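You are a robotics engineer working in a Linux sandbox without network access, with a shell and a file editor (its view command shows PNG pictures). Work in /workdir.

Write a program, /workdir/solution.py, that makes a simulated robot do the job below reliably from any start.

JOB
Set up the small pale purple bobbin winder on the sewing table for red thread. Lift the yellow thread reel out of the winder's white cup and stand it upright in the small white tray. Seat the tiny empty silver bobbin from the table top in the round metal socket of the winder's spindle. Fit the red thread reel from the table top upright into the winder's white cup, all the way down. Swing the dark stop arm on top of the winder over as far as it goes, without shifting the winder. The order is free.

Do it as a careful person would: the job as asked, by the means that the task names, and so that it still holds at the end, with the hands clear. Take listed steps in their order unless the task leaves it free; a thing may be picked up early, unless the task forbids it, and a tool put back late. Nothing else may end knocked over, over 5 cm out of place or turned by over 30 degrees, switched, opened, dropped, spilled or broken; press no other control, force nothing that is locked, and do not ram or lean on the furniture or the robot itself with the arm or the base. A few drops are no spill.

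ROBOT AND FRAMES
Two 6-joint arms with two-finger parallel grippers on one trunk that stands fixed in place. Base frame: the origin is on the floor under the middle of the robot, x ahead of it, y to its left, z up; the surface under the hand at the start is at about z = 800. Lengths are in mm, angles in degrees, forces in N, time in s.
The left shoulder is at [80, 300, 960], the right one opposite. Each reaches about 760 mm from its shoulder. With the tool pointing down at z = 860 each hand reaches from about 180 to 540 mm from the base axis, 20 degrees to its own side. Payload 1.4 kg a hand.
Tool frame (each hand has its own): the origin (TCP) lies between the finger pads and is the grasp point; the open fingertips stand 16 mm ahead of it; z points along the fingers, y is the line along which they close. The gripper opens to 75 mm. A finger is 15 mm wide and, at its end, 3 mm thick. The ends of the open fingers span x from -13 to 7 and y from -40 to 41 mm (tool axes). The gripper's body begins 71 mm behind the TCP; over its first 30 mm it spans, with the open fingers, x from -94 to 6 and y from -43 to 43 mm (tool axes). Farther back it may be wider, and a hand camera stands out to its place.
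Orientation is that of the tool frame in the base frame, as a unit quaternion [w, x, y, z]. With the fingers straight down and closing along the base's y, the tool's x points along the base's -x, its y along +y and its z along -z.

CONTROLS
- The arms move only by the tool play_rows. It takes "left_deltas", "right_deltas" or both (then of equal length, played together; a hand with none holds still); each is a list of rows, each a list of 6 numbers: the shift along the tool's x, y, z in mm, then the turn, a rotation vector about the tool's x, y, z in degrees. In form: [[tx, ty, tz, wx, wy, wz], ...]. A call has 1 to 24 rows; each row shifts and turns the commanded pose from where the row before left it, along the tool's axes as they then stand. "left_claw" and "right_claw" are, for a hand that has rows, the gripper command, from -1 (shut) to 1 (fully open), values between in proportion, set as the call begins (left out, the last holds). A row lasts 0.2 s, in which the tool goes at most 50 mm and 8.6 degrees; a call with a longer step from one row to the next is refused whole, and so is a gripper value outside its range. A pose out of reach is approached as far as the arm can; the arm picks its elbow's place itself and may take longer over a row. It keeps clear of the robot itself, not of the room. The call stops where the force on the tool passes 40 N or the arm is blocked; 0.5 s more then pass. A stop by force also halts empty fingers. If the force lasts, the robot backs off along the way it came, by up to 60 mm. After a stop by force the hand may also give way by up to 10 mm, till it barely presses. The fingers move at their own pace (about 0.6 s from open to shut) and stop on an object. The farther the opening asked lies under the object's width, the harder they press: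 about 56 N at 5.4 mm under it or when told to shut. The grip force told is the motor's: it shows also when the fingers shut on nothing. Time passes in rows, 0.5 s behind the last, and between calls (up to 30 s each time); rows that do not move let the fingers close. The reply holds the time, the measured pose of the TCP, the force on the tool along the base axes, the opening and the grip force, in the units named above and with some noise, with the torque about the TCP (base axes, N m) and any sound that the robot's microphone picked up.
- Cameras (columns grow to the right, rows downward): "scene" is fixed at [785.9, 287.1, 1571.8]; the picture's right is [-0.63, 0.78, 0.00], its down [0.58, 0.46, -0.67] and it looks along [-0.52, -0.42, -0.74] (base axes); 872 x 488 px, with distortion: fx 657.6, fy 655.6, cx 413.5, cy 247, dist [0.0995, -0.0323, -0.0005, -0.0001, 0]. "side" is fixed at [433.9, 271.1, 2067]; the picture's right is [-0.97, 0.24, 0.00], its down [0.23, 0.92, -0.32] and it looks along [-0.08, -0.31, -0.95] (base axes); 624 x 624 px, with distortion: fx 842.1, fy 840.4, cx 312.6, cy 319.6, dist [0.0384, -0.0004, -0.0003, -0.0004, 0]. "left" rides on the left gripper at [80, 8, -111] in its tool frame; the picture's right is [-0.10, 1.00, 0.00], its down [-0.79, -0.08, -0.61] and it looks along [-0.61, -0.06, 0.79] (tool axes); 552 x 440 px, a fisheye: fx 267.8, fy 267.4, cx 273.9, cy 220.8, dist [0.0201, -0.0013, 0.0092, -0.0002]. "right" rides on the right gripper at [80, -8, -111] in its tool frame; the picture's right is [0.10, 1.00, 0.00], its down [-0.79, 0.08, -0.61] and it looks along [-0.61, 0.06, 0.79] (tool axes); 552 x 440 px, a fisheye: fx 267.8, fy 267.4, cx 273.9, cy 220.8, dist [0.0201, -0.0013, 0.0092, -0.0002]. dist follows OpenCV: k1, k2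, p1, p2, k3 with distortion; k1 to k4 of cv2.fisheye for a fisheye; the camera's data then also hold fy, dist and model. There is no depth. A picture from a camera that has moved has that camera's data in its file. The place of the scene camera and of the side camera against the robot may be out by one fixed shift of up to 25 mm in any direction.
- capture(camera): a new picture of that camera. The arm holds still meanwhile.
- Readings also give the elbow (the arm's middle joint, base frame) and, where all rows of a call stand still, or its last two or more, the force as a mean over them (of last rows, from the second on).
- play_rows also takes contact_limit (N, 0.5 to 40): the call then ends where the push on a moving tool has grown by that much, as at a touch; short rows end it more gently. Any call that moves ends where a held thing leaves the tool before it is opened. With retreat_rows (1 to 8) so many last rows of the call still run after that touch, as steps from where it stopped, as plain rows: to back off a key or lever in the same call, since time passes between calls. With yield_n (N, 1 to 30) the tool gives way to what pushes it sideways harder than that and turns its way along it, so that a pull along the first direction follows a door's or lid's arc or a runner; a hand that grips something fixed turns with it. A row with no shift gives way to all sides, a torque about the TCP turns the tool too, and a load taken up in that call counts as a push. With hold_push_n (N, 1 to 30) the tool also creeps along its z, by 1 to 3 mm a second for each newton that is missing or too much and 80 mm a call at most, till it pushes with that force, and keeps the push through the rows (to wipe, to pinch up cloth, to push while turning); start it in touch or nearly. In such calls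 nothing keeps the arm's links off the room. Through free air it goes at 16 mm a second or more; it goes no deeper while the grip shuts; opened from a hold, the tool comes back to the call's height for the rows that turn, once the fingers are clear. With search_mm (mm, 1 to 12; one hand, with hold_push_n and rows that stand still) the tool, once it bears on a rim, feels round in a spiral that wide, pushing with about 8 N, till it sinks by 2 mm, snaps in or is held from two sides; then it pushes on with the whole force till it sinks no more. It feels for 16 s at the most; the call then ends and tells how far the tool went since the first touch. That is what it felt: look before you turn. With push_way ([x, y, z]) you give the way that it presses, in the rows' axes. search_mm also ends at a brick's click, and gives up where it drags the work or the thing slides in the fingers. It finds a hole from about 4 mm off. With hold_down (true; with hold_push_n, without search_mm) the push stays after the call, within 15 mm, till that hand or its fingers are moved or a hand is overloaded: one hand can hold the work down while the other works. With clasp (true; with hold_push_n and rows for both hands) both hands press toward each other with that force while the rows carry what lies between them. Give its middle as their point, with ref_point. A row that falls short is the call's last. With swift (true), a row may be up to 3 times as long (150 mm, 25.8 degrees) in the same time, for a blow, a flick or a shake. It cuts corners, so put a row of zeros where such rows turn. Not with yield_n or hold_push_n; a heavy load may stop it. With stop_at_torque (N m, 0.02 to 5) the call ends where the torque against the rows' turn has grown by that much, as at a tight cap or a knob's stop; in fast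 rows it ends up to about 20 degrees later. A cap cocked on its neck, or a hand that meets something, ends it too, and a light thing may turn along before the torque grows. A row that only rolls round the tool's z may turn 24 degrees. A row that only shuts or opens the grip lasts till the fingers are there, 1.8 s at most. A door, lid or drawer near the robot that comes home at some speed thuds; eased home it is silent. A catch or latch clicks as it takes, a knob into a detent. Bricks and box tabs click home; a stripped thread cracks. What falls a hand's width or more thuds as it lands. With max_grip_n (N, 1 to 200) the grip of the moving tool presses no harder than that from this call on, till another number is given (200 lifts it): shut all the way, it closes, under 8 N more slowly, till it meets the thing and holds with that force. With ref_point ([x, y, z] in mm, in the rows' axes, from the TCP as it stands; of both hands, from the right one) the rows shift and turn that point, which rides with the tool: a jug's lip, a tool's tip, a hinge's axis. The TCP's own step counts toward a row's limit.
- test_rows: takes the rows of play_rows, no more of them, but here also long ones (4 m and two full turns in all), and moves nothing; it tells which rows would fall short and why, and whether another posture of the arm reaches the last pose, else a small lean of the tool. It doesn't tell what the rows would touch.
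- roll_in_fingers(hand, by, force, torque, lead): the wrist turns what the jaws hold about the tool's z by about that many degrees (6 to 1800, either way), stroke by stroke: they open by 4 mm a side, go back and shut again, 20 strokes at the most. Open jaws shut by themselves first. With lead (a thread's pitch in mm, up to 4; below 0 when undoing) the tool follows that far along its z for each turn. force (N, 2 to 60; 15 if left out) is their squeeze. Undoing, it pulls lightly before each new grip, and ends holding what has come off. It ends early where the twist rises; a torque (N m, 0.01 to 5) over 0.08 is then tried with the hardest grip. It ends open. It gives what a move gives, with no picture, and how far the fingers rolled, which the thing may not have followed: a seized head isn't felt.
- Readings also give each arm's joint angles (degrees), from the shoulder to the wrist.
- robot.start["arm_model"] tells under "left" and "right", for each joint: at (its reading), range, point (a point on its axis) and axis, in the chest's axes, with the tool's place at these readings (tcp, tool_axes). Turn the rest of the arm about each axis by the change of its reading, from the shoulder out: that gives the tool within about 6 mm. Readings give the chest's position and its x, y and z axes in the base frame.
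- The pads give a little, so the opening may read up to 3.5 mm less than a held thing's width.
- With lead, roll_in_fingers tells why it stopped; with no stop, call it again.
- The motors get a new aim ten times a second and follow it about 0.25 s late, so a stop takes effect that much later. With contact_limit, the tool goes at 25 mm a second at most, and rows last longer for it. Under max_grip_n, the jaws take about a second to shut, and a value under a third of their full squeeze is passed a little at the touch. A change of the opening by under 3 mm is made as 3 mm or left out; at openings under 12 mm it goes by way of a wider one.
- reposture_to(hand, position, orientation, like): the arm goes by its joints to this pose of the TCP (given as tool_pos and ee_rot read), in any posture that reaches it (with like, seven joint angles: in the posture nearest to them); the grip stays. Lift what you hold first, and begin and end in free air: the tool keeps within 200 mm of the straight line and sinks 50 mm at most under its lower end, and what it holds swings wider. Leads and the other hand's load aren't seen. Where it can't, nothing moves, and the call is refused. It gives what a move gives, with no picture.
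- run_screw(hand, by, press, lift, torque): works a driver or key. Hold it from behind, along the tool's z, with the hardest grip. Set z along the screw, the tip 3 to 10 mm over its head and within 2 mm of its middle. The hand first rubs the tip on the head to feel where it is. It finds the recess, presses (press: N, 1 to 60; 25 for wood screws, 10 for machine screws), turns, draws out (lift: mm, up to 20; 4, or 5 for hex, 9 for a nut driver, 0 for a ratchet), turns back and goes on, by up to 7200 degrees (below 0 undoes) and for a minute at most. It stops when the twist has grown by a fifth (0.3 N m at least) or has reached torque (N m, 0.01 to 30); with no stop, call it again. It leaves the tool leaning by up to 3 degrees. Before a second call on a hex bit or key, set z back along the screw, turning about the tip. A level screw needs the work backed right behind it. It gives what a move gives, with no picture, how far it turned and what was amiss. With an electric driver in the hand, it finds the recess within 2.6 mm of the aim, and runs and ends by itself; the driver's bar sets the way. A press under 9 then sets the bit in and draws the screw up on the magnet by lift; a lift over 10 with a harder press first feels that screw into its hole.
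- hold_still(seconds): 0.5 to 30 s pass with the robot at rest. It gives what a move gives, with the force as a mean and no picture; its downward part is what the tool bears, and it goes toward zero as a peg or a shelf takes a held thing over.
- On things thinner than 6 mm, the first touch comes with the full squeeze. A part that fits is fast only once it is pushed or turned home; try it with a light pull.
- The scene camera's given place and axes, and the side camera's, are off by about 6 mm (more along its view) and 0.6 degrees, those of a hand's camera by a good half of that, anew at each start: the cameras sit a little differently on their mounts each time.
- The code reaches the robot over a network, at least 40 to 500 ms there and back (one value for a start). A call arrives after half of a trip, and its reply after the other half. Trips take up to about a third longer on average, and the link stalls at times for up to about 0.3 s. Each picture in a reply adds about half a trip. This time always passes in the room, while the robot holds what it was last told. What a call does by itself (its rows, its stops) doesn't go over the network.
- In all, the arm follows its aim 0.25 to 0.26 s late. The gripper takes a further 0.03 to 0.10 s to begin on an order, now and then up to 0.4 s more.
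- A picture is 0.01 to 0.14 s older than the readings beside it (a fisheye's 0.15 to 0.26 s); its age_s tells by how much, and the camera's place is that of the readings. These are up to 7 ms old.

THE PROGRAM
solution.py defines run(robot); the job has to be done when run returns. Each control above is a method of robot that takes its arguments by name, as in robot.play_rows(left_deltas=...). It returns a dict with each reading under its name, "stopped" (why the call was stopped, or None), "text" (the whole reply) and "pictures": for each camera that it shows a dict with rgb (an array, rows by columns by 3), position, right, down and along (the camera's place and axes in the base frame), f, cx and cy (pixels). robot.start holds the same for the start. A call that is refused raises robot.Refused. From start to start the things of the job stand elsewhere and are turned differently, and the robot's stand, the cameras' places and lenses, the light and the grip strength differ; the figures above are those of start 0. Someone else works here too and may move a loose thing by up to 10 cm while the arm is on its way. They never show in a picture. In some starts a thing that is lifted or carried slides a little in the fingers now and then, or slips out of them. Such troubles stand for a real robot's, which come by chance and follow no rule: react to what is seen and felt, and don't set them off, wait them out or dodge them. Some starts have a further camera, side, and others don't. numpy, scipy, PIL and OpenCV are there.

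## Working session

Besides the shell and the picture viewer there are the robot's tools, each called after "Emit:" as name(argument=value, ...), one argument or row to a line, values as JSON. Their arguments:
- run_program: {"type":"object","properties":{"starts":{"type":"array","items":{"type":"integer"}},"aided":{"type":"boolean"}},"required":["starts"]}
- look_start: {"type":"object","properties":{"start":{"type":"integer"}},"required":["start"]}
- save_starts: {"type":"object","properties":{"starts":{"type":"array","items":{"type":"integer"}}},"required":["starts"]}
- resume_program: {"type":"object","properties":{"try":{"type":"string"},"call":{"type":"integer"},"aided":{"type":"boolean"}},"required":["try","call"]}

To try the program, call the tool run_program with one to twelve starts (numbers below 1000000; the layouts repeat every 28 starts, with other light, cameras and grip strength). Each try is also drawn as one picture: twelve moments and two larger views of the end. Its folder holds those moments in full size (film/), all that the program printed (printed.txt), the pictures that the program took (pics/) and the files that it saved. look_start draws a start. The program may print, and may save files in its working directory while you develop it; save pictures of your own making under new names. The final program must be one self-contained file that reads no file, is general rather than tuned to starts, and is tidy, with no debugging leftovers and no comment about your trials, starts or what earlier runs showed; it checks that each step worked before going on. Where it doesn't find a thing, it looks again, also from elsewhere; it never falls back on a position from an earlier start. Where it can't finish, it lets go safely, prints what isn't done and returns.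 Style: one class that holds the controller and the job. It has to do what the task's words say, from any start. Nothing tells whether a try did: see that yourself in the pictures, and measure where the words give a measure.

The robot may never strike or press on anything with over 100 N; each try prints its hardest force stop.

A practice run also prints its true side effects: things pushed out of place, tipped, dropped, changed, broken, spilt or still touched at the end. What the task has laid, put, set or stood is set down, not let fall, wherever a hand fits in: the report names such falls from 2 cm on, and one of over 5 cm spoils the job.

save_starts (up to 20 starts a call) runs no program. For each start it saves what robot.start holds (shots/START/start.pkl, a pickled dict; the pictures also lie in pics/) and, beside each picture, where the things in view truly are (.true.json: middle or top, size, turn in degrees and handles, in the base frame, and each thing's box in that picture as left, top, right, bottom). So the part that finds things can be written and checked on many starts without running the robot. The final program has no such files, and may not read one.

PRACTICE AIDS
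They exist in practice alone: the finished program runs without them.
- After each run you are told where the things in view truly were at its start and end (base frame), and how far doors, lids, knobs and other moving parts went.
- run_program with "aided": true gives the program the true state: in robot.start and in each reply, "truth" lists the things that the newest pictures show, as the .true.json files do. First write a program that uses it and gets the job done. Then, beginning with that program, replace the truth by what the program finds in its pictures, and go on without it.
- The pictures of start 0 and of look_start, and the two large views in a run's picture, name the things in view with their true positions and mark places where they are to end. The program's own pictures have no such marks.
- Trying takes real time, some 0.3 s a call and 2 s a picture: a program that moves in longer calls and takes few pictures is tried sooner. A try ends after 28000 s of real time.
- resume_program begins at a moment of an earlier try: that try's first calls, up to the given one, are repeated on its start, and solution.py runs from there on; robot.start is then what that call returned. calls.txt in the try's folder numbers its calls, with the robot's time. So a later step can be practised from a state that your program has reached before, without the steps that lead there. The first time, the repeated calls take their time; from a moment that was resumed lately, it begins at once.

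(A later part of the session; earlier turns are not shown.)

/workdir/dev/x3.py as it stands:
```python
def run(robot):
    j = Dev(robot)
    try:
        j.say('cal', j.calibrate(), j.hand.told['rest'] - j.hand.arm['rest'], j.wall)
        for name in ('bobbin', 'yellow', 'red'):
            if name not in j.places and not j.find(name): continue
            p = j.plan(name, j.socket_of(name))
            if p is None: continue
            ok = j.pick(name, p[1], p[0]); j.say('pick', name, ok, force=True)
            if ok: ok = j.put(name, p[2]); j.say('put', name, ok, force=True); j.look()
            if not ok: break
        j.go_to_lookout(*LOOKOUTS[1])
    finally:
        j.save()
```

```bash
cd /workdir; ls dev; wc -l dev/p1_helpers.py dev/p2_job.py dev/shim.py dev/x3.py
```

```text
A.pkl
A2.pkl
A2l.pkl
A3.pkl
G.json
G_gamma.json
G_lin.json
V.pkl
a1.py
a2.py
base.py
f1.py
f2.py
f3.py
fake.py
kin.py
lay.py
m.png
mont.py
o1
o2
p1_helpers.py
p2_job.py
plot.py
shim.py
t1.py
t10.py
t11.py
t12.py
t13.py
t2.py
t3.py
t4.py
t5.py
t6.py
t7.py
t8.py
t9.py
vis.py
w1.py
w2.py
w2l.py
w3.py
w3l.py
w4.py
x1.py
x2.py
x3.py
  500 dev/p1_helpers.py
  352 dev/p2_job.py
   66 dev/shim.py
   14 dev/x3.py
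  932 total
```

```bash
cd /workdir/dev; cat p1_helpers.py
```

```text
"""Sets up the bobbin winder for red thread.

The motors' readings are only roughly true, so every thing is measured with a hand camera, by
fitting its outline to the edges in the picture, and the hand is steered by what is seen.
Lengths are in mm, angles in degrees; a pose is a 4 x 4 matrix in the base frame.
"""
import itertools
from types import SimpleNamespace

import cv2
import numpy as np
from scipy.optimize import least_squares
from scipy.spatial.transform import Rotation

# The winder's frame lies on the table under its middle, with its display facing -x.
BODY_MIDDLE, BODY_HALF, BODY_ROUND = np.array([0, 0, 29.0]), np.array([55.3, 90, 25.5]), 13.0
SOCKET, SOCKET_RIM, SOCKET_RADIUS = np.array([10, -20, 58.0]), 63.7, 11.8
CUP, CUP_RIM, CUP_RADIUS = np.array([10, 55, 55.0]), 69.0, 17.9
PIVOT = np.array([28, -63, 66.5])
LEVER_MIDDLE, LEVER_HALF, LEVER_ROUND = np.array([-28, 0, 0.0]), np.array([29.8, 4.85, 10.5]), 3.0
# The frames of the loose things lie in the middle of their undersides, z up.
REEL_RADIUS, REEL_HEIGHT, THREAD_RADIUS, THREAD_SPAN = 13.2, 56.0, 14.3, (3.7, 52.2)
BOBBIN_RADIUS, BOBBIN_HEIGHT, FLANGE, HUB_RADIUS = 10.2, 11.5, 0.7, 4.2
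TRAY_HALF, TRAY_HEIGHT, TRAY_FLOOR = np.array([35.0, 65.0]), 14.0, 3.0

# The point between the fingers' lowest corners, in the tool frame.
TIP = np.array([4.0, 0, 16.0])
# Sections of a finger: distance behind its end, thickness, width.
FINGER = np.array([[0, 2.8, 13.5], [27.2, 7.75, 30.6], [60, 21.6, 51.3], [84, 31.7, 66.4]])
# The joints that move; how far their zeros may be out; how far friction lets them trail their aim.
JOINTS = [0, 1, 3, 4, 5, 6]
ZERO_SPREAD = np.array([0.7, 0.7, 0.7, 2, 2, 4])
FRICTION = np.array([0.08, 0.8, 0.35, 0.35, 0.2, 0.2])
ELBOW_LEAST = 28.0
TABLE = 800.0

# Pictures are balanced so that the table has this colour. A tint weighs the colour channels so
# that the inner side of an edge comes out higher than the outer; ANY takes every edge.
WOOD = np.array([130.0, 97.0, 60.0])
PALE, DEEP, DARK, ANY = (0, 0, 1), (0, 0, -1), (-0.33, -0.34, -0.33), (0, 0, 0)
AHEAD, LEFT, UP = np.eye(3)


# ---------------------------------------------------------------- poses

def unit(v):
    return v / (np.linalg.norm(v, axis=-1, keepdims=True) + 1e-12)


def turn(degrees):
    """The rotation matrix of a rotation vector."""
    return cv2.Rodrigues(np.radians(np.asarray(degrees, float)))[0]


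def turn_of(matrix):
    return np.degrees(Rotation.from_matrix(matrix).as_rotvec())


def pose(point=(0, 0, 0), axes=np.eye(3)):
    result = np.eye(4)
    result[:3, :3], result[:3, 3] = axes, point
    return result


def standing(point, yaw=0.0):
    return pose(point, turn(UP * yaw))


def apply(frame, points):
    return np.asarray(points, float) @ frame[:3, :3].T + frame[:3, 3]


def inverse(frame):
    return pose(-frame[:3, :3].T @ frame[:3, 3], frame[:3, :3].T)


def nudged(frame, step):
    """The pose shifted by step[:3] and turned about its origin by step[3:], in base axes."""
    return pose(frame[:3, 3] + step[:3], turn(step[3:]) @ frame[:3, :3])


def shifted(frame, shift):
    return pose(frame[:3, 3] + shift, frame[:3, :3])


def step_between(start, end):
    return np.r_[end[:3, 3] - start[:3, 3], turn_of(end[:3, :3] @ start[:3, :3].T)]


def lean_of(frame):
    return np.degrees(np.arccos(np.clip(frame[2, 2], -1, 1)))


def bearing(v):
    return np.degrees(np.arctan2(v[1], v[0]))


def level(heading):
    return np.array([np.cos(np.radians(heading)), np.sin(np.radians(heading)), 0])


def hand_pose(tip, heading, tilt):
    """The tool with its tip at a point, jaws level, fingers tilted from plumb toward a heading."""
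    axes = turn(UP * heading) @ turn([0, 180 - tilt, 0])
    return pose(np.asarray(tip) - axes @ TIP, axes)


# ---------------------------------------------------------------- cameras

def eye_of(picture):
    axes = np.c_[picture["right"], picture["down"], picture["along"]]
    return pose(picture["position"], Rotation.from_matrix(axes).as_matrix())


def view_of(picture, eye, gain):
    rgb = (picture["rgb"] * gain).astype(np.float32)
    return {"eye": eye, "lens": np.r_[picture["dist"][::-1], 1], "focal": np.array([picture["f"], picture["fy"]]),
            "centre": np.array([picture["cx"], picture["cy"]]), "rgb": rgb, "light": (rgb / 255) ** 1.8,
            "hidden": np.zeros(rgb.shape[:2], np.uint8)}


def project(view, points):
    """Pixels of points of the base frame in a fisheye view."""
    local = apply(inverse(view["eye"]), points)
    off_axis = np.hypot(local[..., 0], local[..., 1]) + 1e-9
    angle = np.minimum(np.arctan2(off_axis, local[..., 2]), 1.7)
    scale = angle * np.polyval(view["lens"], angle ** 2) / off_axis
    return local[..., :2] * scale[..., None] * view["focal"] + view["centre"]


def on_plane(view, pixels, height):
    """Where the rays through the pixels meet a level plane."""
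    flat = (np.asarray(pixels, float) - view["centre"]) / view["focal"]
    radius = np.linalg.norm(flat, axis=-1, keepdims=True)
    angle = radius
    for _ in range(8):
        angle = radius / np.polyval(view["lens"], angle ** 2)
    rays = np.concatenate([unit(flat) * np.sin(angle), np.cos(angle)], -1) @ view["eye"][:3, :3].T
    eye = view["eye"][:3, 3]
    return eye + rays * (height - eye[2]) / np.minimum(rays[..., 2:], -1e-3)


def sample(image, pixels, outside=0, method=cv2.INTER_CUBIC):
    """The image's values at a two-dimensional array of pixels."""
    return cv2.remap(image, pixels.astype(np.float32), None, method, borderValue=outside)


def covered(view, solids, margin=3):
    """The view with the pictures of convex solids, given as point clouds, marked as hidden."""
    mask = np.zeros_like(view["hidden"])
    for points in solids:
        pixels = np.clip(project(view, points), -2000, 2000)
        cv2.fillConvexPoly(mask, cv2.convexHull(np.round(pixels).astype(np.int32)), 1)
    mask = cv2.dilate(mask, cv2.getStructuringElement(cv2.MORPH_ELLIPSE, (2 * margin + 1,) * 2))
    return {**view, "hidden": view["hidden"] | mask}


def is_open(view, pixels):
    return sample(view["hidden"], pixels, 1, cv2.INTER_NEAREST) == 0


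# ---------------------------------------------------------------- solids

def box_points(low, high, count=5):
    axes = [np.linspace(a, b, count) for a, b in zip(low, high)]
    return np.array(list(itertools.product(*axes)))


def ring(radius, height, angles):
    return np.c_[radius * np.cos(angles), radius * np.sin(angles), np.full(len(angles), height)]


def drum_points(radius, low, high):
    angles = np.radians(np.arange(0, 360, 20))
    return np.vstack([ring(radius, z, angles) for z in (low, (low + high) / 2, high)])


def gripper_solids(width):
    """The gripper as convex point clouds in the tool frame."""
    solids = [box_points((-94, -46, -101), (6, 46, -68)), box_points((-90, -40, -200), (-5, 40, -101))]
    for side, (a, b) in itertools.product((-1, 1), zip(FINGER, FINGER[1:])):
        solids.append(np.array([
            [TIP[0] - far * broad, side * (width / 2 + outer * thick), TIP[2] - back]
            for back, thick, broad in np.linspace(a, b, 6) for far in (0, 0.5, 1) for outer in (0, 1)]))
    return solids


# ---------------------------------------------------------------- outlines
# An outline is a function of the eye's place in the thing's frame. It gives one row for each edge
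# point in sight: the point, the edge's direction, the outward direction and the tint.

def edges(points, along, outward, tint):
    return np.hstack([np.broadcast_to(part, np.shape(points)) for part in (points, along, outward, tint)])


def line_edges(a, b, outward, tint, count):
    a, b = np.array(a, float), np.array(b, float)
    return edges(np.linspace(a, b, count + 2)[1:-1], unit(b - a), outward, tint)


def circle_edges(radius, height, angles, tint, middle=(0, 0), outward=None):
    radial = ring(1, 0, angles)
    return edges(radial * radius + [*middle, height], np.cross(UP, radial),
                 radial if outward is None else outward, tint)


def rounded_box_edges(eye, middle, half, radius, tint, spacing):
    eye, core = eye - middle, half - radius
    points, normals = [], []
    for k, side_i, side_j, way in itertools.product(range(3), (-1, 1), (-1, 1), (-1, 1)):
        i, j = (k + 1) % 3, (k + 2) % 3
        to_eye = np.array([eye[i] - side_i * core[i], eye[j] - side_j * core[j]])
        angle = np.arctan2(to_eye[1], to_eye[0]) + way * np.arccos(min(1, radius / np.hypot(*to_eye)))
        if np.cos(angle) * side_i >= 0 and np.sin(angle) * side_j >= 0:
            count = max(2, int(2 * core[k] / spacing))
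            row, normal = np.zeros((2, count, 3))
            row[:, k] = np.linspace(-core[k], core[k], count)
            row[:, [i, j]] = side_i * core[i], side_j * core[j]
            normal[:, [i, j]] = np.cos(angle), np.sin(angle)
            points.append(row)
            normals.append(normal)
    normals = np.vstack(normals)
    points = np.vstack(points) + radius * normals
    return edges(points + middle, unit(np.cross(normals, points - eye)), normals, tint)


def winder_outline(eye):
    """The body, the mouths of socket and cup, the display and the frame of the switch."""
    facing = np.radians(bearing(eye - CUP))
    parts = [rounded_box_edges(eye, BODY_MIDDLE, BODY_HALF, BODY_ROUND, PALE, 4.0),
             circle_edges(SOCKET_RADIUS, SOCKET_RIM, np.radians(np.arange(0, 360, 20)), DARK, SOCKET[:2]),
             circle_edges(CUP_RADIUS, CUP_RIM, facing + np.linspace(-1.2, 1.2, 12), DEEP, CUP[:2])]
    if eye[0] < -BODY_HALF[0] - 20:
        x, (left, right), (low, high) = -55.6, (-12.5, 42.5), (19.0, 38.8)
        parts += [line_edges((x, left, low), (x, right, low), -UP, DARK, 14),
                  line_edges((x, left, high), (x, right, high), UP, DARK, 14),
                  line_edges((x, left, low), (x, left, high), (0, -1, 0), DARK, 8),
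                  line_edges((x, right, low), (x, right, high), (0, 1, 0), DARK, 8),
                  line_edges((-55.1, -64.1, 42), (-55.1, -45, 42), UP, DARK, 6),
                  line_edges((-55.1, -64.1, 20), (-55.1, -64.1, 42), (0, -1, 0), DARK, 6)]
    return np.vstack(parts)


def lever_outline(eye):
    return rounded_box_edges(eye, LEVER_MIDDLE, LEVER_HALF, LEVER_ROUND, DARK, 2.0)


def tray_outline(eye):
    parts = []
    for axis, side in itertools.product((0, 1), (-1, 1)):
        outward, along = np.eye(3)[axis] * side, np.eye(3)[1 - axis] * (TRAY_HALF[1 - axis] - 10)
        middle = outward * TRAY_HALF[axis] + UP * (1.5 if eye @ outward > TRAY_HALF[axis] else TRAY_HEIGHT - 0.5)
        parts.append(line_edges(middle - along, middle + along, outward, PALE, int(TRAY_HALF[1 - axis] / 3)))
    return np.vstack(parts)


def reel_outline(eye):
    """The thread's sides and ends, and the rims of the white caps."""
    facing = np.radians(bearing(eye))
    graze = np.arccos(min(1, THREAD_RADIUS / np.hypot(*eye[:2])))
    near, far = facing + np.linspace(-0.8, 0.8, 11) * graze, facing + np.pi + np.linspace(-1.6, 1.6, 17)
    parts = [line_edges(*(outward * THREAD_RADIUS + UP * z for z in THREAD_SPAN), outward, ANY, 12)
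             for outward in ring(1, 0, facing + np.array([-graze, graze]))]
    for end, thread_end, outward in zip((0, REEL_HEIGHT), THREAD_SPAN, (-UP, UP)):
        parts.append(circle_edges(REEL_RADIUS, thread_end, near, DEEP, outward=outward))
        if (eye[2] - end) * outward[2] > 8:
            parts.append(circle_edges(REEL_RADIUS, end, far, PALE))
        else:
            parts.append(circle_edges(REEL_RADIUS, end, near, PALE, outward=outward))
    return np.vstack(parts)


def bobbin_outline(eye):
    """The flanges' faces that look toward the eye, less what the near flange and the hub hide."""
    angles = np.radians(bearing(eye) + np.arange(0, 360, 10))
    near, far = (BOBBIN_HEIGHT, FLANGE) if eye[2] > BOBBIN_HEIGHT / 2 else (0, BOBBIN_HEIGHT - FLANGE)
    rim = circle_edges(BOBBIN_RADIUS, far, angles, ANY)
    sight = eye - rim[:, :3]
    passing = rim[:, :2] + sight[:, :2] * np.clip((near - far) / (sight[:, 2:] + 1e-9), 0, 1)
    way = unit(sight[:, :2])
    ahead = -(rim[:, :2] * way).sum(1, keepdims=True)
    behind_hub = (ahead[:, 0] > 0) & (np.linalg.norm(rim[:, :2] + way * ahead, axis=1) < HUB_RADIUS + 0.5)
    in_sight = (np.linalg.norm(passing, axis=1) > BOBBIN_RADIUS + 2) & ~behind_hub
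    return np.vstack([circle_edges(BOBBIN_RADIUS, near, angles, ANY), rim[in_sight]])


def finger_outline(width):
    parts = []
    for side in (-1, 1):
        across = np.array([0, side, 0.0])
        inner = [TIP + across * width / 2 - UP * back for back in FINGER[:, 0]]
        outer = [point + across * thick for point, thick in zip(inner, FINGER[:, 1])]
        far = [point - [broad, 0, 0] for point, broad in zip(inner, FINGER[:, 2])]
        parts += [line_edges(inner[0] + across, outer[0] - across, UP, DARK, 4),
                  line_edges(outer[0], outer[1], across, DARK, 10),
                  line_edges(outer[1], (outer[1] + 3 * outer[2]) / 4, across, DARK, 10),
                  line_edges(far[0], (far[1] + 2 * far[2]) / 3, -across, DARK, 16)]
    return np.vstack(parts)


# ---------------------------------------------------------------- fitting outlines to pictures

def lay_out(view, outline, frame):
    """The outline's unhidden rows at a pose, with their pixels and outward normals in the picture."""
    rows = outline(apply(inverse(frame), view["eye"][:3, 3]))
    pixels, along, outward = project(view, apply(frame, rows[:, :3] + 0.02 * np.stack(
        [0 * rows[:, :3], rows[:, 3:6], rows[:, 6:9]])))
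    normals = unit(along - pixels)[:, ::-1] * [1, -1]
    normals *= np.sign(((outward - pixels) * normals).sum(1, keepdims=True))
    keep = is_open(view, pixels[None])[0]
    return rows[keep], pixels[keep], normals[keep]


def contrast(inner, outer, tints):
    """The step across an edge, and its size against the light there."""
    change = inner - outer
    step = np.where(tints.any(-1), (change * tints).sum(-1), np.linalg.norm(change, axis=-1) / 1.7)
    return step, step / (0.04 + (inner + outer).mean(-1))


def trace(view, outline, frame, reach):
    """Seeks each edge point across its edge: the points, the pixels found, the normals, the hits."""
    rows, pixels, normals = lay_out(view, outline, frame)
    if not len(rows):
        return rows[:, :3], pixels, normals, np.zeros(0, bool)
    offsets = np.arange(-reach - 1.5, reach + 1.6, 0.5)
    profile = sample(view["light"], pixels[:, None] + offsets[:, None] * normals[:, None])
    step, strength = contrast(profile[:, :-4], profile[:, 4:], rows[:, None, 9:])
    peaks = (step[:, 1:-1] >= step[:, :-2]) & (step[:, 1:-1] >= step[:, 2:]) & (strength[:, 1:-1] > 0.08)
    merit = peaks * np.minimum(strength[:, 1:-1], 0.5) * (1 - 0.5 * np.abs(offsets[3:-3]) / reach)
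    best, index = merit.argmax(1) + 1, np.arange(len(rows))
    a, b, c = (step[index, best + k] for k in (-1, 0, 1))
    offset = offsets[best + 2] + 0.25 * np.clip((c - a) / np.maximum(2 * b - a - c, 1e-9), -1, 1)
    return rows[:, :3], pixels + normals * offset[:, None], normals, merit.max(1) > 0


def fit_outline(view, outline, start, spread, reaches=(5, 3, 2, 1.5), expected=None):
    """The pose that lays the outline on the picture's edges, within a spread of the expected one.

    Also gives the share of the unhidden edge points that then lie on an edge, and their number.
    """
    frame, expected = start, start if expected is None else expected
    prior = 0.5 / np.asarray(spread, float)
    for reach in reaches:
        points, found, normals, hit = trace(view, outline, frame, reach)
        if hit.sum() < 8:
            return start, 0.0, 0
        for _ in range(3):
            tried = [frame] + [nudged(frame, 0.01 * axis) for axis in np.eye(6)]
            miss = ((project(view, np.stack([apply(f, points) for f in tried])) - found) * normals).sum(-1)
            slope = (miss[1:] - miss[0]) / 0.01
            weight = hit / (1 + (miss[0] / (0.25 * reach)) ** 2)
            frame = nudged(frame, -np.linalg.solve(
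                (slope * weight) @ slope.T + np.diag(prior ** 2),
                (slope * weight) @ miss[0] + prior ** 2 * step_between(expected, frame)))
    on_edge = hit & (np.abs(miss[0]) < 0.8)
    return frame, on_edge.mean(), int(on_edge.sum())


def scan_outline(view, outline, frame, shifts):
    """The pose, among shifted ones, at which the outline meets the most contrast."""
    rows, _, normals = lay_out({**view, "hidden": 0 * view["hidden"]}, outline, frame)
    if not len(rows):
        return frame
    pixels = project(view, apply(frame, rows[:, :3]) + shifts[:, None])
    inner, outer = (sample(view["light"], pixels + way * normals, method=cv2.INTER_LINEAR) for way in (-1, 1))
    merit = np.clip(contrast(inner, outer, rows[:, 9:])[1], 0, 0.3)
    return shifted(frame, shifts[np.where(is_open(view, pixels), merit, 0.06).mean(1).argmax()])


def grid(*spans):
    """Shifts that fill a box; each span is (direction, how far either way, spacing)."""
    runs = [np.arange(-far, far + 1e-6, spacing)[:, None] * way for way, far, spacing in spans]
    return np.array([sum(parts) for parts in itertools.product(*runs)])


# ---------------------------------------------------------------- finding things

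# For each thing: its outline, the half size of its box, and the height at which its colour is
# sought, with the least and the greatest area that the patch may have there.
KINDS = {
    "winder": (winder_outline, (56, 90, 27.5), 40, (4000, 60000)),
    "tray": (tray_outline, (35, 65, 7), 8, (3500, 16000)),
    "bobbin": (bobbin_outline, (10.3, 10.3, 5.8), 8, (90, 1300)),
    "red": (reel_outline, (13.5, 13.5, 28), 26, (300, 7000)),
    "yellow": (reel_outline, (13.5, 13.5, 28), 26, (300, 7000)),
}
# The stretch of table that is searched, in cells of 2 mm.
CELLS = np.stack(np.meshgrid(np.arange(200, 760, 2.0), np.arange(-580, 380, 2.0), [0], indexing="ij"), -1)[:, :, 0]


def colour_mask(view, name):
    """The pixels that may belong to a thing. The bobbin is a mirror: it is anything but wood."""
    red, green, blue = cv2.split(np.log(cv2.GaussianBlur(view["rgb"], (0, 0), 0.8) + 3))
    purple = red + blue - 2 * green
    if name == "winder":
        return (blue > red - 0.35) & (purple > 0.03) & (green > np.log(50))
    if name == "tray":
        return (blue > red - 0.35) & (purple < 0.06) & (green > np.log(85))
    if name == "red":
        return (red > green + 0.75) & (red > np.log(30))
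    if name == "yellow":
        return (green > blue + 0.85) & (red < green + 0.5) & (green > np.log(25))
    usual = np.log(cv2.medianBlur(np.clip(view["rgb"], 0, 255).astype(np.uint8), 61) + 3.0)
    return (blue - red > np.minimum(usual[..., 2] - usual[..., 0] + 0.2, -0.4)) | (green < usual[..., 1] - 0.8)


def patches(view, name, table):
    """The places on the table where a patch of the thing's colour and size shows."""
    _, _, height, (least, most) = KINDS[name]
    pixels = project(view, CELLS + UP * (table + height))
    mask = sample(colour_mask(view, name).astype(np.uint8), pixels, 0, cv2.INTER_NEAREST) & is_open(view, pixels)
    _, _, boxes, middles = cv2.connectedComponentsWithStats(cv2.morphologyEx(mask, cv2.MORPH_CLOSE, np.ones((3, 3))))
    return [CELLS[int(row), int(column)] + UP * table for box, (column, row) in zip(boxes[1:], middles[1:])
            if least < 4 * box[4] < most and max(box[2:4]) ** 2 < 8 * box[4]]


def table_edge(view):
    """The y at which the table ends on the right, or None where that edge is not in the picture."""
    pixels = project(view, CELLS + UP * TABLE)
    red, _, blue = cv2.split(sample(view["rgb"], pixels, 0, cv2.INTER_LINEAR))
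    seen = is_open(view, pixels)
    wood = cv2.morphologyEx((seen & (blue < 0.62 * red)).astype(np.uint8), cv2.MORPH_OPEN, np.ones((5, 5)))
    ends = [CELLS[row, first, 1] for row, first in enumerate(wood.argmax(1)) if first > 6 and seen[row, first - 6]]
    return np.percentile(ends, 30) if len(ends) > 40 else None


def solid_of(name, frame):
    """The thing at a pose as a convex point cloud."""
    half = np.array(KINDS[name][1], float)
    if half[0] == half[1]:
        return apply(frame, drum_points(half[0], 0, 2 * half[2]))
    return apply(frame, box_points(half * [-1, -1, 0], half * [1, 1, 2]))


def boxes_of(name):
    """The room that a thing takes, as boxes (middle, half size) in its own frame."""
    half = np.array(KINDS[name][1], float)
    boxes = [(UP * half[2], half)]
    if name == "winder":
        boxes += [(CUP, (19, 19, CUP_RIM - CUP[2])), (PIVOT + LEVER_MIDDLE, LEVER_HALF)]
    return boxes


def gap_to(points, name, frame):
    local = apply(inverse(frame), points)
    return min(np.linalg.norm(np.maximum(np.abs(local - middle) - half, 0), axis=1).min()
               for middle, half in boxes_of(name))


# ---------------------------------------------------------------- kinematics

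def arm_of(start, hand):
    model, chest = start["arm_model"][hand], np.array(start["chest position"])
    limits = np.array(model["range"])[JOINTS].T + [[4], [-4]]
    limits[0, 2] = ELBOW_LEAST
    return {"points": np.array(model["point"])[JOINTS] + chest, "axes": unit(np.array(model["axis"])[JOINTS]),
            "rest": np.array(model["at"])[JOINTS], "limits": limits,
            "tool": pose(model["tcp"] + chest, Rotation.from_matrix(np.transpose(model["tool_axes"])).as_matrix())}


def forward(arm, angles):
    """The tool's pose at these joint angles, and its change for one degree of each joint."""
    frame, points, axes = np.eye(4), [], []
    for point, axis, angle in zip(arm["points"], arm["axes"], angles - arm["rest"]):
        points.append(apply(frame, point))
        axes.append(frame[:3, :3] @ axis)
        swing = turn(axis * angle)
        frame = frame @ pose(point - swing @ point, swing)
    tool = frame @ arm["tool"]
    return tool, np.vstack([np.radians(np.cross(axes, tool[:3, 3] - points)).T, np.transpose(axes)])


def joint_step(arm, angles, target, damping=0.003):
    """The change of the joints that brings the tool toward a pose, and how far off it is."""
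    weight = np.repeat([1, 3], 3)
    tool, slope = forward(arm, angles)
    miss, slope = step_between(tool, target) * weight, slope * weight[:, None]
    return np.linalg.solve(slope.T @ slope + damping * np.eye(6), slope.T @ miss), np.linalg.norm(miss)


def solve_joints(arm, target, angles):
    """The joint angles for a tool pose, or None where it is out of reach."""
    for _ in range(25):
        change, miss = joint_step(arm, angles, target)
        if miss < 0.01:
            return angles
        angles = np.clip(angles + change * min(1, 20 / np.abs(change).max()), *arm["limits"])
    return None


def calibrated(arm, mount, sightings, winder):
    """The arm with its joints' zeros set so that all sightings put the winder in one level place."""
    def misses(values):
        trial, frame = {**arm, "rest": arm["rest"] - values[:6]}, nudged(winder, values[6:].dot(np.eye(6)[[0, 1, 5]]))
        steps = [step_between(frame, forward(trial, angles)[0] @ mount @ seen) for angles, seen in sightings]
        return np.r_[values[:6] / ZERO_SPREAD, (steps / np.repeat([1, 0.3], 3)).ravel()]

    values = least_squares(misses, np.zeros(9), loss="soft_l1", f_scale=2).x
    return {**arm, "rest": arm["rest"] - values[:6]}, nudged(winder, values[6:].dot(np.eye(6)[[0, 1, 5]]))
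```

```bash
cd /workdir/dev; cat p2_job.py
```

```text
# ---------------------------------------------------------------- the job

# Places to look from: reach and heading from the shoulder, height over the table, tilt.
LOOKOUTS = [(300, 0, 160, 15), (380, 15, 185, 15), (420, 27, 185, 15), (440, 42, 185, 15), (480, 22, 140, 38),
            (300, 40, 160, 15), (520, 48, 150, 30), (480, -5, 150, 25), (260, -8, 150, 10)]
CARRYING_HEIGHT, REACH, WALL_GAP = 135.0, 660.0, 15.0
LEAST_SHARE = {"winder": 0.6, "tray": 0.65, "bobbin": 0.6, "red": 0.42, "yellow": 0.42}
# For each thing that is carried: its width, the tip's height over its underside, the opening that
# goes round it, and the heights from which the hand comes down on it.
GRIPS = {"bobbin": (20.5, 5.0, 36.0, (45, 18)), "yellow": (27.0, 30.0, 52.0, (42,)), "red": (27.0, 30.0, 52.0, (45,))}


class Job:
    def __init__(self, robot):
        self.robot, self.reading = robot, robot.start
        self.hands = {side: self.new_hand(side) for side in ("right", "left")}
        self.hand = self.hands["right"]
        self.places = {}
        self.held = self.grip = None
        self.wall = -np.inf

    def new_hand(self, side):
        """All that is known of an arm: as told by the robot, and as it proves to be."""
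        arm = arm_of(self.reading, side)
        mount = inverse(self.told_pose(side)) @ eye_of(self.reading["pictures"][side])
        return SimpleNamespace(side=side, told=arm, arm=arm, mount=mount, gain=None, aim=arm["rest"],
                               sag=np.zeros(6), friction=FRICTION)

    # ------------------------------------------------------------ readings

    def told_pose(self, side):
        w, x, y, z = self.reading[side + "_ee_rot"]
        return pose(self.reading[side + "_tool_pos"], Rotation.from_quat([x, y, z, w]).as_matrix())

    def angles(self):
        rounded = np.array(self.reading[self.hand.side + "_joint angles"])[JOINTS]
        return rounded + joint_step(self.hand.told, rounded, self.told_pose(self.hand.side), damping=0.05)[0]

    def tool(self):
        return forward(self.hand.arm, self.angles())[0]

    def width(self):
        return self.reading[self.hand.side + "_width"]

    # ------------------------------------------------------------ moving

    def play(self, aims, rest=1, **options):
        """Leads the arm's aim through these joint angles and waits some rows. False if stopped."""
        hand, rows = self.hand, []
        frame = forward(hand.told, hand.aim)[0]
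        for hand.aim in aims:
            step = step_between(frame, forward(hand.told, hand.aim)[0])
            count = int(max(np.linalg.norm(step[:3]) / 48, np.linalg.norm(step[3:]) / 8.4)) + 1
            for _ in range(count):
                rows.append((step.reshape(2, 3) @ frame[:3, :3] / count).ravel().tolist())
                frame = nudged(frame, step / count)
        rows += [[0.0] * 6] * rest
        for first in range(0, len(rows), 24):
            self.reading = self.robot.play_rows(**{hand.side + "_deltas": rows[first:first + 24]}, **options)
            if self.reading["stopped"]:
                hand.aim = self.angles()
                return False
        return True

    def follow(self, path, learn=True):
        """Moves through joint angles, aiming beyond each by the joint's sag and friction.

        In free air, what is missing at the end teaches both.
        """
        hand, path = self.hand, np.vstack([self.angles(), path])
        steps = np.diff(path, axis=0)
        ways = np.clip(steps / 0.1, -1, 1)
        aims = path[1:] + hand.sag + ways * hand.friction
        if not self.play([aims[0] - steps[0], *aims] if len(aims) > 1 else aims):
            return False
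        if learn:
            missing = np.clip(path[-1] - self.angles(), -0.6, 0.6)
            hand.sag = hand.sag + 0.35 * missing
            hand.friction = np.clip(hand.friction + 0.2 * missing * ways[-1], 0, 1.5)
        return True

    def glide(self, *targets, pace=30.0, learn=True):
        """Moves in straight lines through tool poses, so many mm a row."""
        path, frame = [self.angles()], self.tool()
        for target in targets:
            step = step_between(frame, target)
            count = int(max(np.linalg.norm(step[:3]) / pace, np.linalg.norm(step[3:]) / 5)) + 1
            for share in np.linspace(0, 1, count + 1)[1:]:
                angles = solve_joints(self.hand.arm, nudged(frame, share * step), path[-1])
                if angles is not None:
                    path.append(angles)
            if angles is None:
                return False
            frame = target
        return self.follow(path[1:], learn)

    def nudge(self, shift, joints=(0, 1, 3), learn=True):
        """Shifts the tool a little with few joints, so that friction keeps the others still."""
        angles, joints = self.angles(), list(joints)
        angles[joints] += np.linalg.lstsq(forward(self.hand.arm, angles)[1][:3, joints], shift, rcond=None)[0]
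        return self.follow([angles], learn)

    def settle(self, target, across=1.5, upright=2.0):
        """Brings the tool to a pose, correcting till it is within so many mm across and in height."""
        for _ in range(14):
            miss = step_between(self.tool(), target)
            if np.linalg.norm(miss[:3]) > 5 or np.linalg.norm(miss[3:]) > 2:
                moved = self.glide(target, pace=8)
            elif np.hypot(*miss[:2]) > across or abs(miss[2]) > upright:
                moved = self.nudge(miss[:3] * [1, 1, abs(miss[2]) > upright])
            else:
                return True
            if not moved:
                break
        return False

    def outward(self, point):
        """The heading from the shoulder to a point."""
        return bearing(point - self.hand.arm["points"][0])

    def can_reach(self, target):
        seed = np.array([self.outward(target[:3, 3]), 40, 70, 40, 90, 0])
        return solve_joints(self.hand.arm, target, seed) is not None

    def overhead(self, frame):
        """The pose above this one at carrying height, drawn back as far as the arm's reach demands."""
        tip = apply(frame, TIP)
        high = shifted(frame, UP * max(0, TABLE + CARRYING_HEIGHT - tip[2]))
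        drawn_back = (shifted(high, -back * level(self.outward(tip))) for back in range(0, 200, 10))
        return next((target for target in drawn_back if self.can_reach(target)), frame)

    def travel(self, target):
        """Goes to a pose over the top of all that stands on the table."""
        return self.glide(self.overhead(self.tool()), self.overhead(target), target)

    def go_to_lookout(self, reach, heading, height, tilt):
        shoulder = self.hand.arm["points"][0]
        heading *= -np.sign(shoulder[1])
        return self.travel(hand_pose([*shoulder[:2], TABLE + height] + reach * level(heading), heading, tilt))

    def set_jaws(self, opening):
        self.play([], rest=4, **{self.hand.side + "_claw": float(np.clip(opening / 38 - 1, -1, 1))})

    # ------------------------------------------------------------ seeing

    def picture(self):
        self.play([], rest=1)
        return self.robot.capture(camera=self.hand.side)["pictures"][self.hand.side]

    def look(self):
        picture, tool = self.picture(), self.tool()
        view = view_of(picture, tool @ self.hand.mount, self.hand.gain)
        return covered(view, [apply(tool, solid) for solid in gripper_solids(self.width())])

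    def adjust_camera(self):
        """Balances the colours on the table, and finds the camera's true place from the fingers."""
        hand, picture = self.hand, self.picture()
        view = view_of(picture, self.tool() @ hand.mount, 1.0)
        below = apply(self.tool(), TIP) * [1, 1, 0] + box_points((0, -90, TABLE), (120, 90, TABLE), 12)
        hand.gain = WOOD / np.median(sample(view["rgb"], project(view, below)[None])[0], axis=0)
        view, rows = view_of(picture, hand.mount, hand.gain), finger_outline(self.width())
        start = scan_outline(view, lambda eye: rows, np.eye(4), grid((AHEAD, 8, 1), (LEFT, 8, 1), (UP, 8, 2)))
        fingers, share, _ = fit_outline(view, lambda eye: rows, start, (5, 5, 5, 0.4, 0.4, 0.4), expected=np.eye(4))
        if share > 0.6:
            hand.mount = inverse(fingers) @ hand.mount
        return share > 0.6

    def spot_winder(self, view):
        """The winder's pose, sought in the whole picture without trusting the camera's place."""
        shifts = grid((AHEAD, 32, 4), (LEFT, 32, 4), (UP, 16, 8))
        for point, yaw in itertools.product(patches(view, "winder", TABLE), sorted(range(-180, 180, 10), key=abs)):
            start = scan_outline(view, winder_outline, standing(point, yaw), shifts)
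            frame, share, count = fit_outline(view, winder_outline, start, (20, 20, 20, 5, 5, 10), (10, 8, 5, 3, 2, 1.5))
            if share > 0.75 and count > 120:
                return frame
        return None

    def calibrate(self):
        """Learns the arm's true joint zeros from views of the winder, and takes stock of the table."""
        hand, views, sightings = self.hand, [], []
        for lookout in LOOKOUTS:
            self.go_to_lookout(*lookout)
            if hand.gain is None and not self.adjust_camera():
                hand.gain = None
                continue
            views.append((self.angles(), self.look()))
            frame = self.spot_winder(views[-1][1])
            if frame is not None:
                sightings.append((self.angles(), inverse(views[-1][1]["eye"]) @ frame))
            if len(sightings) >= 4 and len(views) >= 5:
                break
        else:
            return False
        seen = forward(hand.told, sightings[-1][0])[0] @ hand.mount @ sightings[-1][1]
        guess = standing([*seen[:2, 3], TABLE], bearing(seen[:3, 0]))
        hand.arm, self.places["winder"] = calibrated(hand.told, hand.mount, sightings, guess)
        views = [{**view, "eye": forward(hand.arm, angles)[0] @ hand.mount} for angles, view in views]
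        self.places["yellow"] = standing(self.socket_of("red"))
        self.wall = max([self.wall] + [edge - WALL_GAP for edge in map(table_edge, views[:2]) if edge is not None])
        for name in ("tray", "red", "bobbin"):
            any(self.spot(view, name) for view in views)
        return True

    def without(self, view, name):
        """The view with the other things on the table hidden."""
        others = [solid_of(other, frame) for other, frame in self.places.items() if other != name]
        return covered(view, others + [apply(self.places["winder"], box_points(middle - half, middle + half))
                                       for middle, half in boxes_of("winder")], margin=5)

    def spot(self, view, name):
        """Seeks a loose thing in the whole picture, and notes its place."""
        view, outline = self.without(view, name), KINDS[name][0]
        far, yaws = (24, range(-90, 90, 10)) if name == "tray" else (14, [0])
        shifts, fits = grid((AHEAD, far, 2), (LEFT, far, 2)), [(None, 0, 0)]
        for point, yaw in itertools.product(patches(view, name, TABLE), yaws):
            if min(np.hypot(*(point - hand.arm["points"][0])[:2]) for hand in self.hands.values()) < REACH:
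                start = scan_outline(view, outline, standing(point, yaw), shifts)
                fits.append(fit_outline(view, outline, start, (20, 20, 0.5, 0.1, 0.1, 10 if name == "tray" else 0.01)))
        frame, share, count = max(fits, key=lambda fit: fit[1] * fit[2])
        if share < LEAST_SHARE[name] or count < 35:
            return False
        self.places[name] = standing([*frame[:2, 3], TABLE], bearing(frame[:3, 0]))
        return True

    def find(self, name):
        """Looks for a loose thing from where the hand is, then from one lookout after the other."""
        self.places.pop(name, None)
        if self.spot(self.look(), name):
            return True
        return any(self.go_to_lookout(*lookout) and self.spot(self.look(), name) for lookout in LOOKOUTS)

    def track(self, view, name):
        """Measures a thing anew near its noted place. False if it is not there."""
        outline, noted = KINDS[name][0], self.places[name]
        if self.held:
            view = covered(view, [solid_of(self.held, self.tool() @ self.grip)])
        spread = {"winder": (10, 10, 3, 1, 1, 3), "tray": (10, 10, 1, 0.3, 0.3, 3)}.get(name, (10, 10, 0.7, 0.1, 0.1, 0.01))
        start = scan_outline(view, outline, noted, grid((AHEAD, 10, 1), (LEFT, 10, 1)))
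        frame, share, count = fit_outline(view, outline, start, spread, expected=noted)
        if share < LEAST_SHARE[name] or count < 20:
            return False
        self.places[name] = frame
        return True

    def track_held(self, view):
        """Measures how the held thing sits in the fingers. False if it is gone."""
        if self.width() < GRIPS[self.held][0] - 6:
            return False
        tool, outline = self.tool(), KINDS[self.held][0]
        hand = standing(apply(tool, TIP), bearing(np.cross(tool[:3, 1], UP)))
        view, noted = {**view, "eye": inverse(hand) @ view["eye"]}, inverse(hand) @ tool @ self.grip
        start = scan_outline(view, outline, noted, grid((UP, 6, 0.5)))
        frame, share, count = fit_outline(view, outline, start, (1, 0.3, 2, 0.3, 2, 0.01), expected=noted)
        if share > 0.5 and count > 15:
            self.grip = inverse(tool) @ hand @ frame
        return True

    # ------------------------------------------------------------ planning

    def socket_of(self, name):
        """Where the middle of a thing's underside is to end."""
        if name == "yellow":
            return self.places["tray"][:3, 3] + UP * TRAY_FLOOR
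        return apply(self.places["winder"], SOCKET if name == "bobbin" else CUP)

    def grasp_pose(self, name, point, heading, tilt):
        return hand_pose(point + UP * GRIPS[name][1] - 1.5 * level(heading), heading, tilt)

    def clearance(self, tool, name):
        """The least gap between the hand, opened for a thing, and all else."""
        camera = self.hand.mount[:3, 3] + box_points((-18,) * 3, (18,) * 3, 3)
        points = apply(tool, np.vstack(gripper_solids(GRIPS[name][2]) + [camera]))
        gaps = [gap_to(points, other, frame) for other, frame in self.places.items() if other != name]
        return min(*gaps, points[:, 1].min() - self.wall, apply(tool, camera)[:, 2].min() - TABLE)

    def heading_for(self, name, point, tilt, gap):
        """The heading, as near to straight out as can be, on which the hand gets at a point."""
        for swing in (0, 8, -8, 16, -16, 25, -25, 35, -35, 50, -50):
            heading = self.outward(point) + swing
            tool = self.grasp_pose(name, point, heading, tilt)
            if self.clearance(tool, name) > gap and all(self.can_reach(shifted(tool, UP * rise)) for rise in (0, 45)):
                return heading
        return None

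    def plan(self, name, goal):
        """The tilt, and the headings for taking a thing and setting it down. None if there are none."""
        for gap, tilt in itertools.product((12, 6, 2), (38, 44, 32, 50, 26, 57)):
            taking = self.heading_for(name, self.places[name][:3, 3], tilt, gap)
            setting = None if taking is None else self.heading_for(name, goal, tilt, min(gap, 4))
            if setting is not None:
                return tilt, taking, setting
        return None

    # ------------------------------------------------------------ handling

    def rise(self, height):
        return self.glide(shifted(self.tool(), UP * height), pace=8)

    def pick(self, name, heading, tilt):
        """Takes a thing, measuring it again at each stage of the way down."""
        size, _, opening, rises = GRIPS[name]

        def above(rise):
            return shifted(self.grasp_pose(name, self.places[name][:3, 3], heading, tilt), UP * rise)

        self.set_jaws(opening)
        self.travel(above(rises[0]))
        for rise in (*rises, 0, 0):
            if not self.settle(above(rise), *((1.2, 1.0) if rise == 0 else (2, 3))) or not self.track(self.look(), name):
                return False
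        self.set_jaws(0)
        if abs(self.width() - size) > 5:
            self.set_jaws(opening)
            return False
        self.held, self.grip = name, inverse(self.tool()) @ standing(self.places.pop(name)[:3, 3], heading)
        self.grip[1, 3] = 0
        return self.rise(25) and self.track_held(self.look())

    def put(self, name, heading):
        """Lowers the held thing into its place and lets go once it is down."""
        holder, depth, across = {"bobbin": ("winder", SOCKET_RIM - SOCKET[2], 0.6), "red": ("winder", CUP_RIM - CUP[2], 1.0),
                                 "yellow": ("tray", 5, 3.0)}[name]

        def above(rise):
            return standing(self.socket_of(name) + UP * rise, heading) @ inverse(self.grip)

        def measure():
            view = self.look()
            return self.track_held(view) and self.track(view, holder)

        self.travel(above(depth + 25))
        for _ in range(6):
            for _ in range(2):
                if not measure():
                    return False
                self.settle(above(depth + 4), across, 1.5)
            self.nudge(-UP * 7, joints=[1], learn=False)
            for _ in range(3):
                miss = step_between(self.tool(), above(-1.5))[:3]
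                self.nudge(miss, learn=False)
                if miss[2] > -3:
                    break
            if not measure():
                return False
            if (self.tool() @ self.grip)[2, 3] < self.socket_of(name)[2] + 2.5:
                self.set_jaws(GRIPS[name][0] + 10)
                self.places[name], self.held = standing(self.socket_of(name)), None
                return self.rise(GRIPS[name][3][0])
            self.rise(6)
        return False
```

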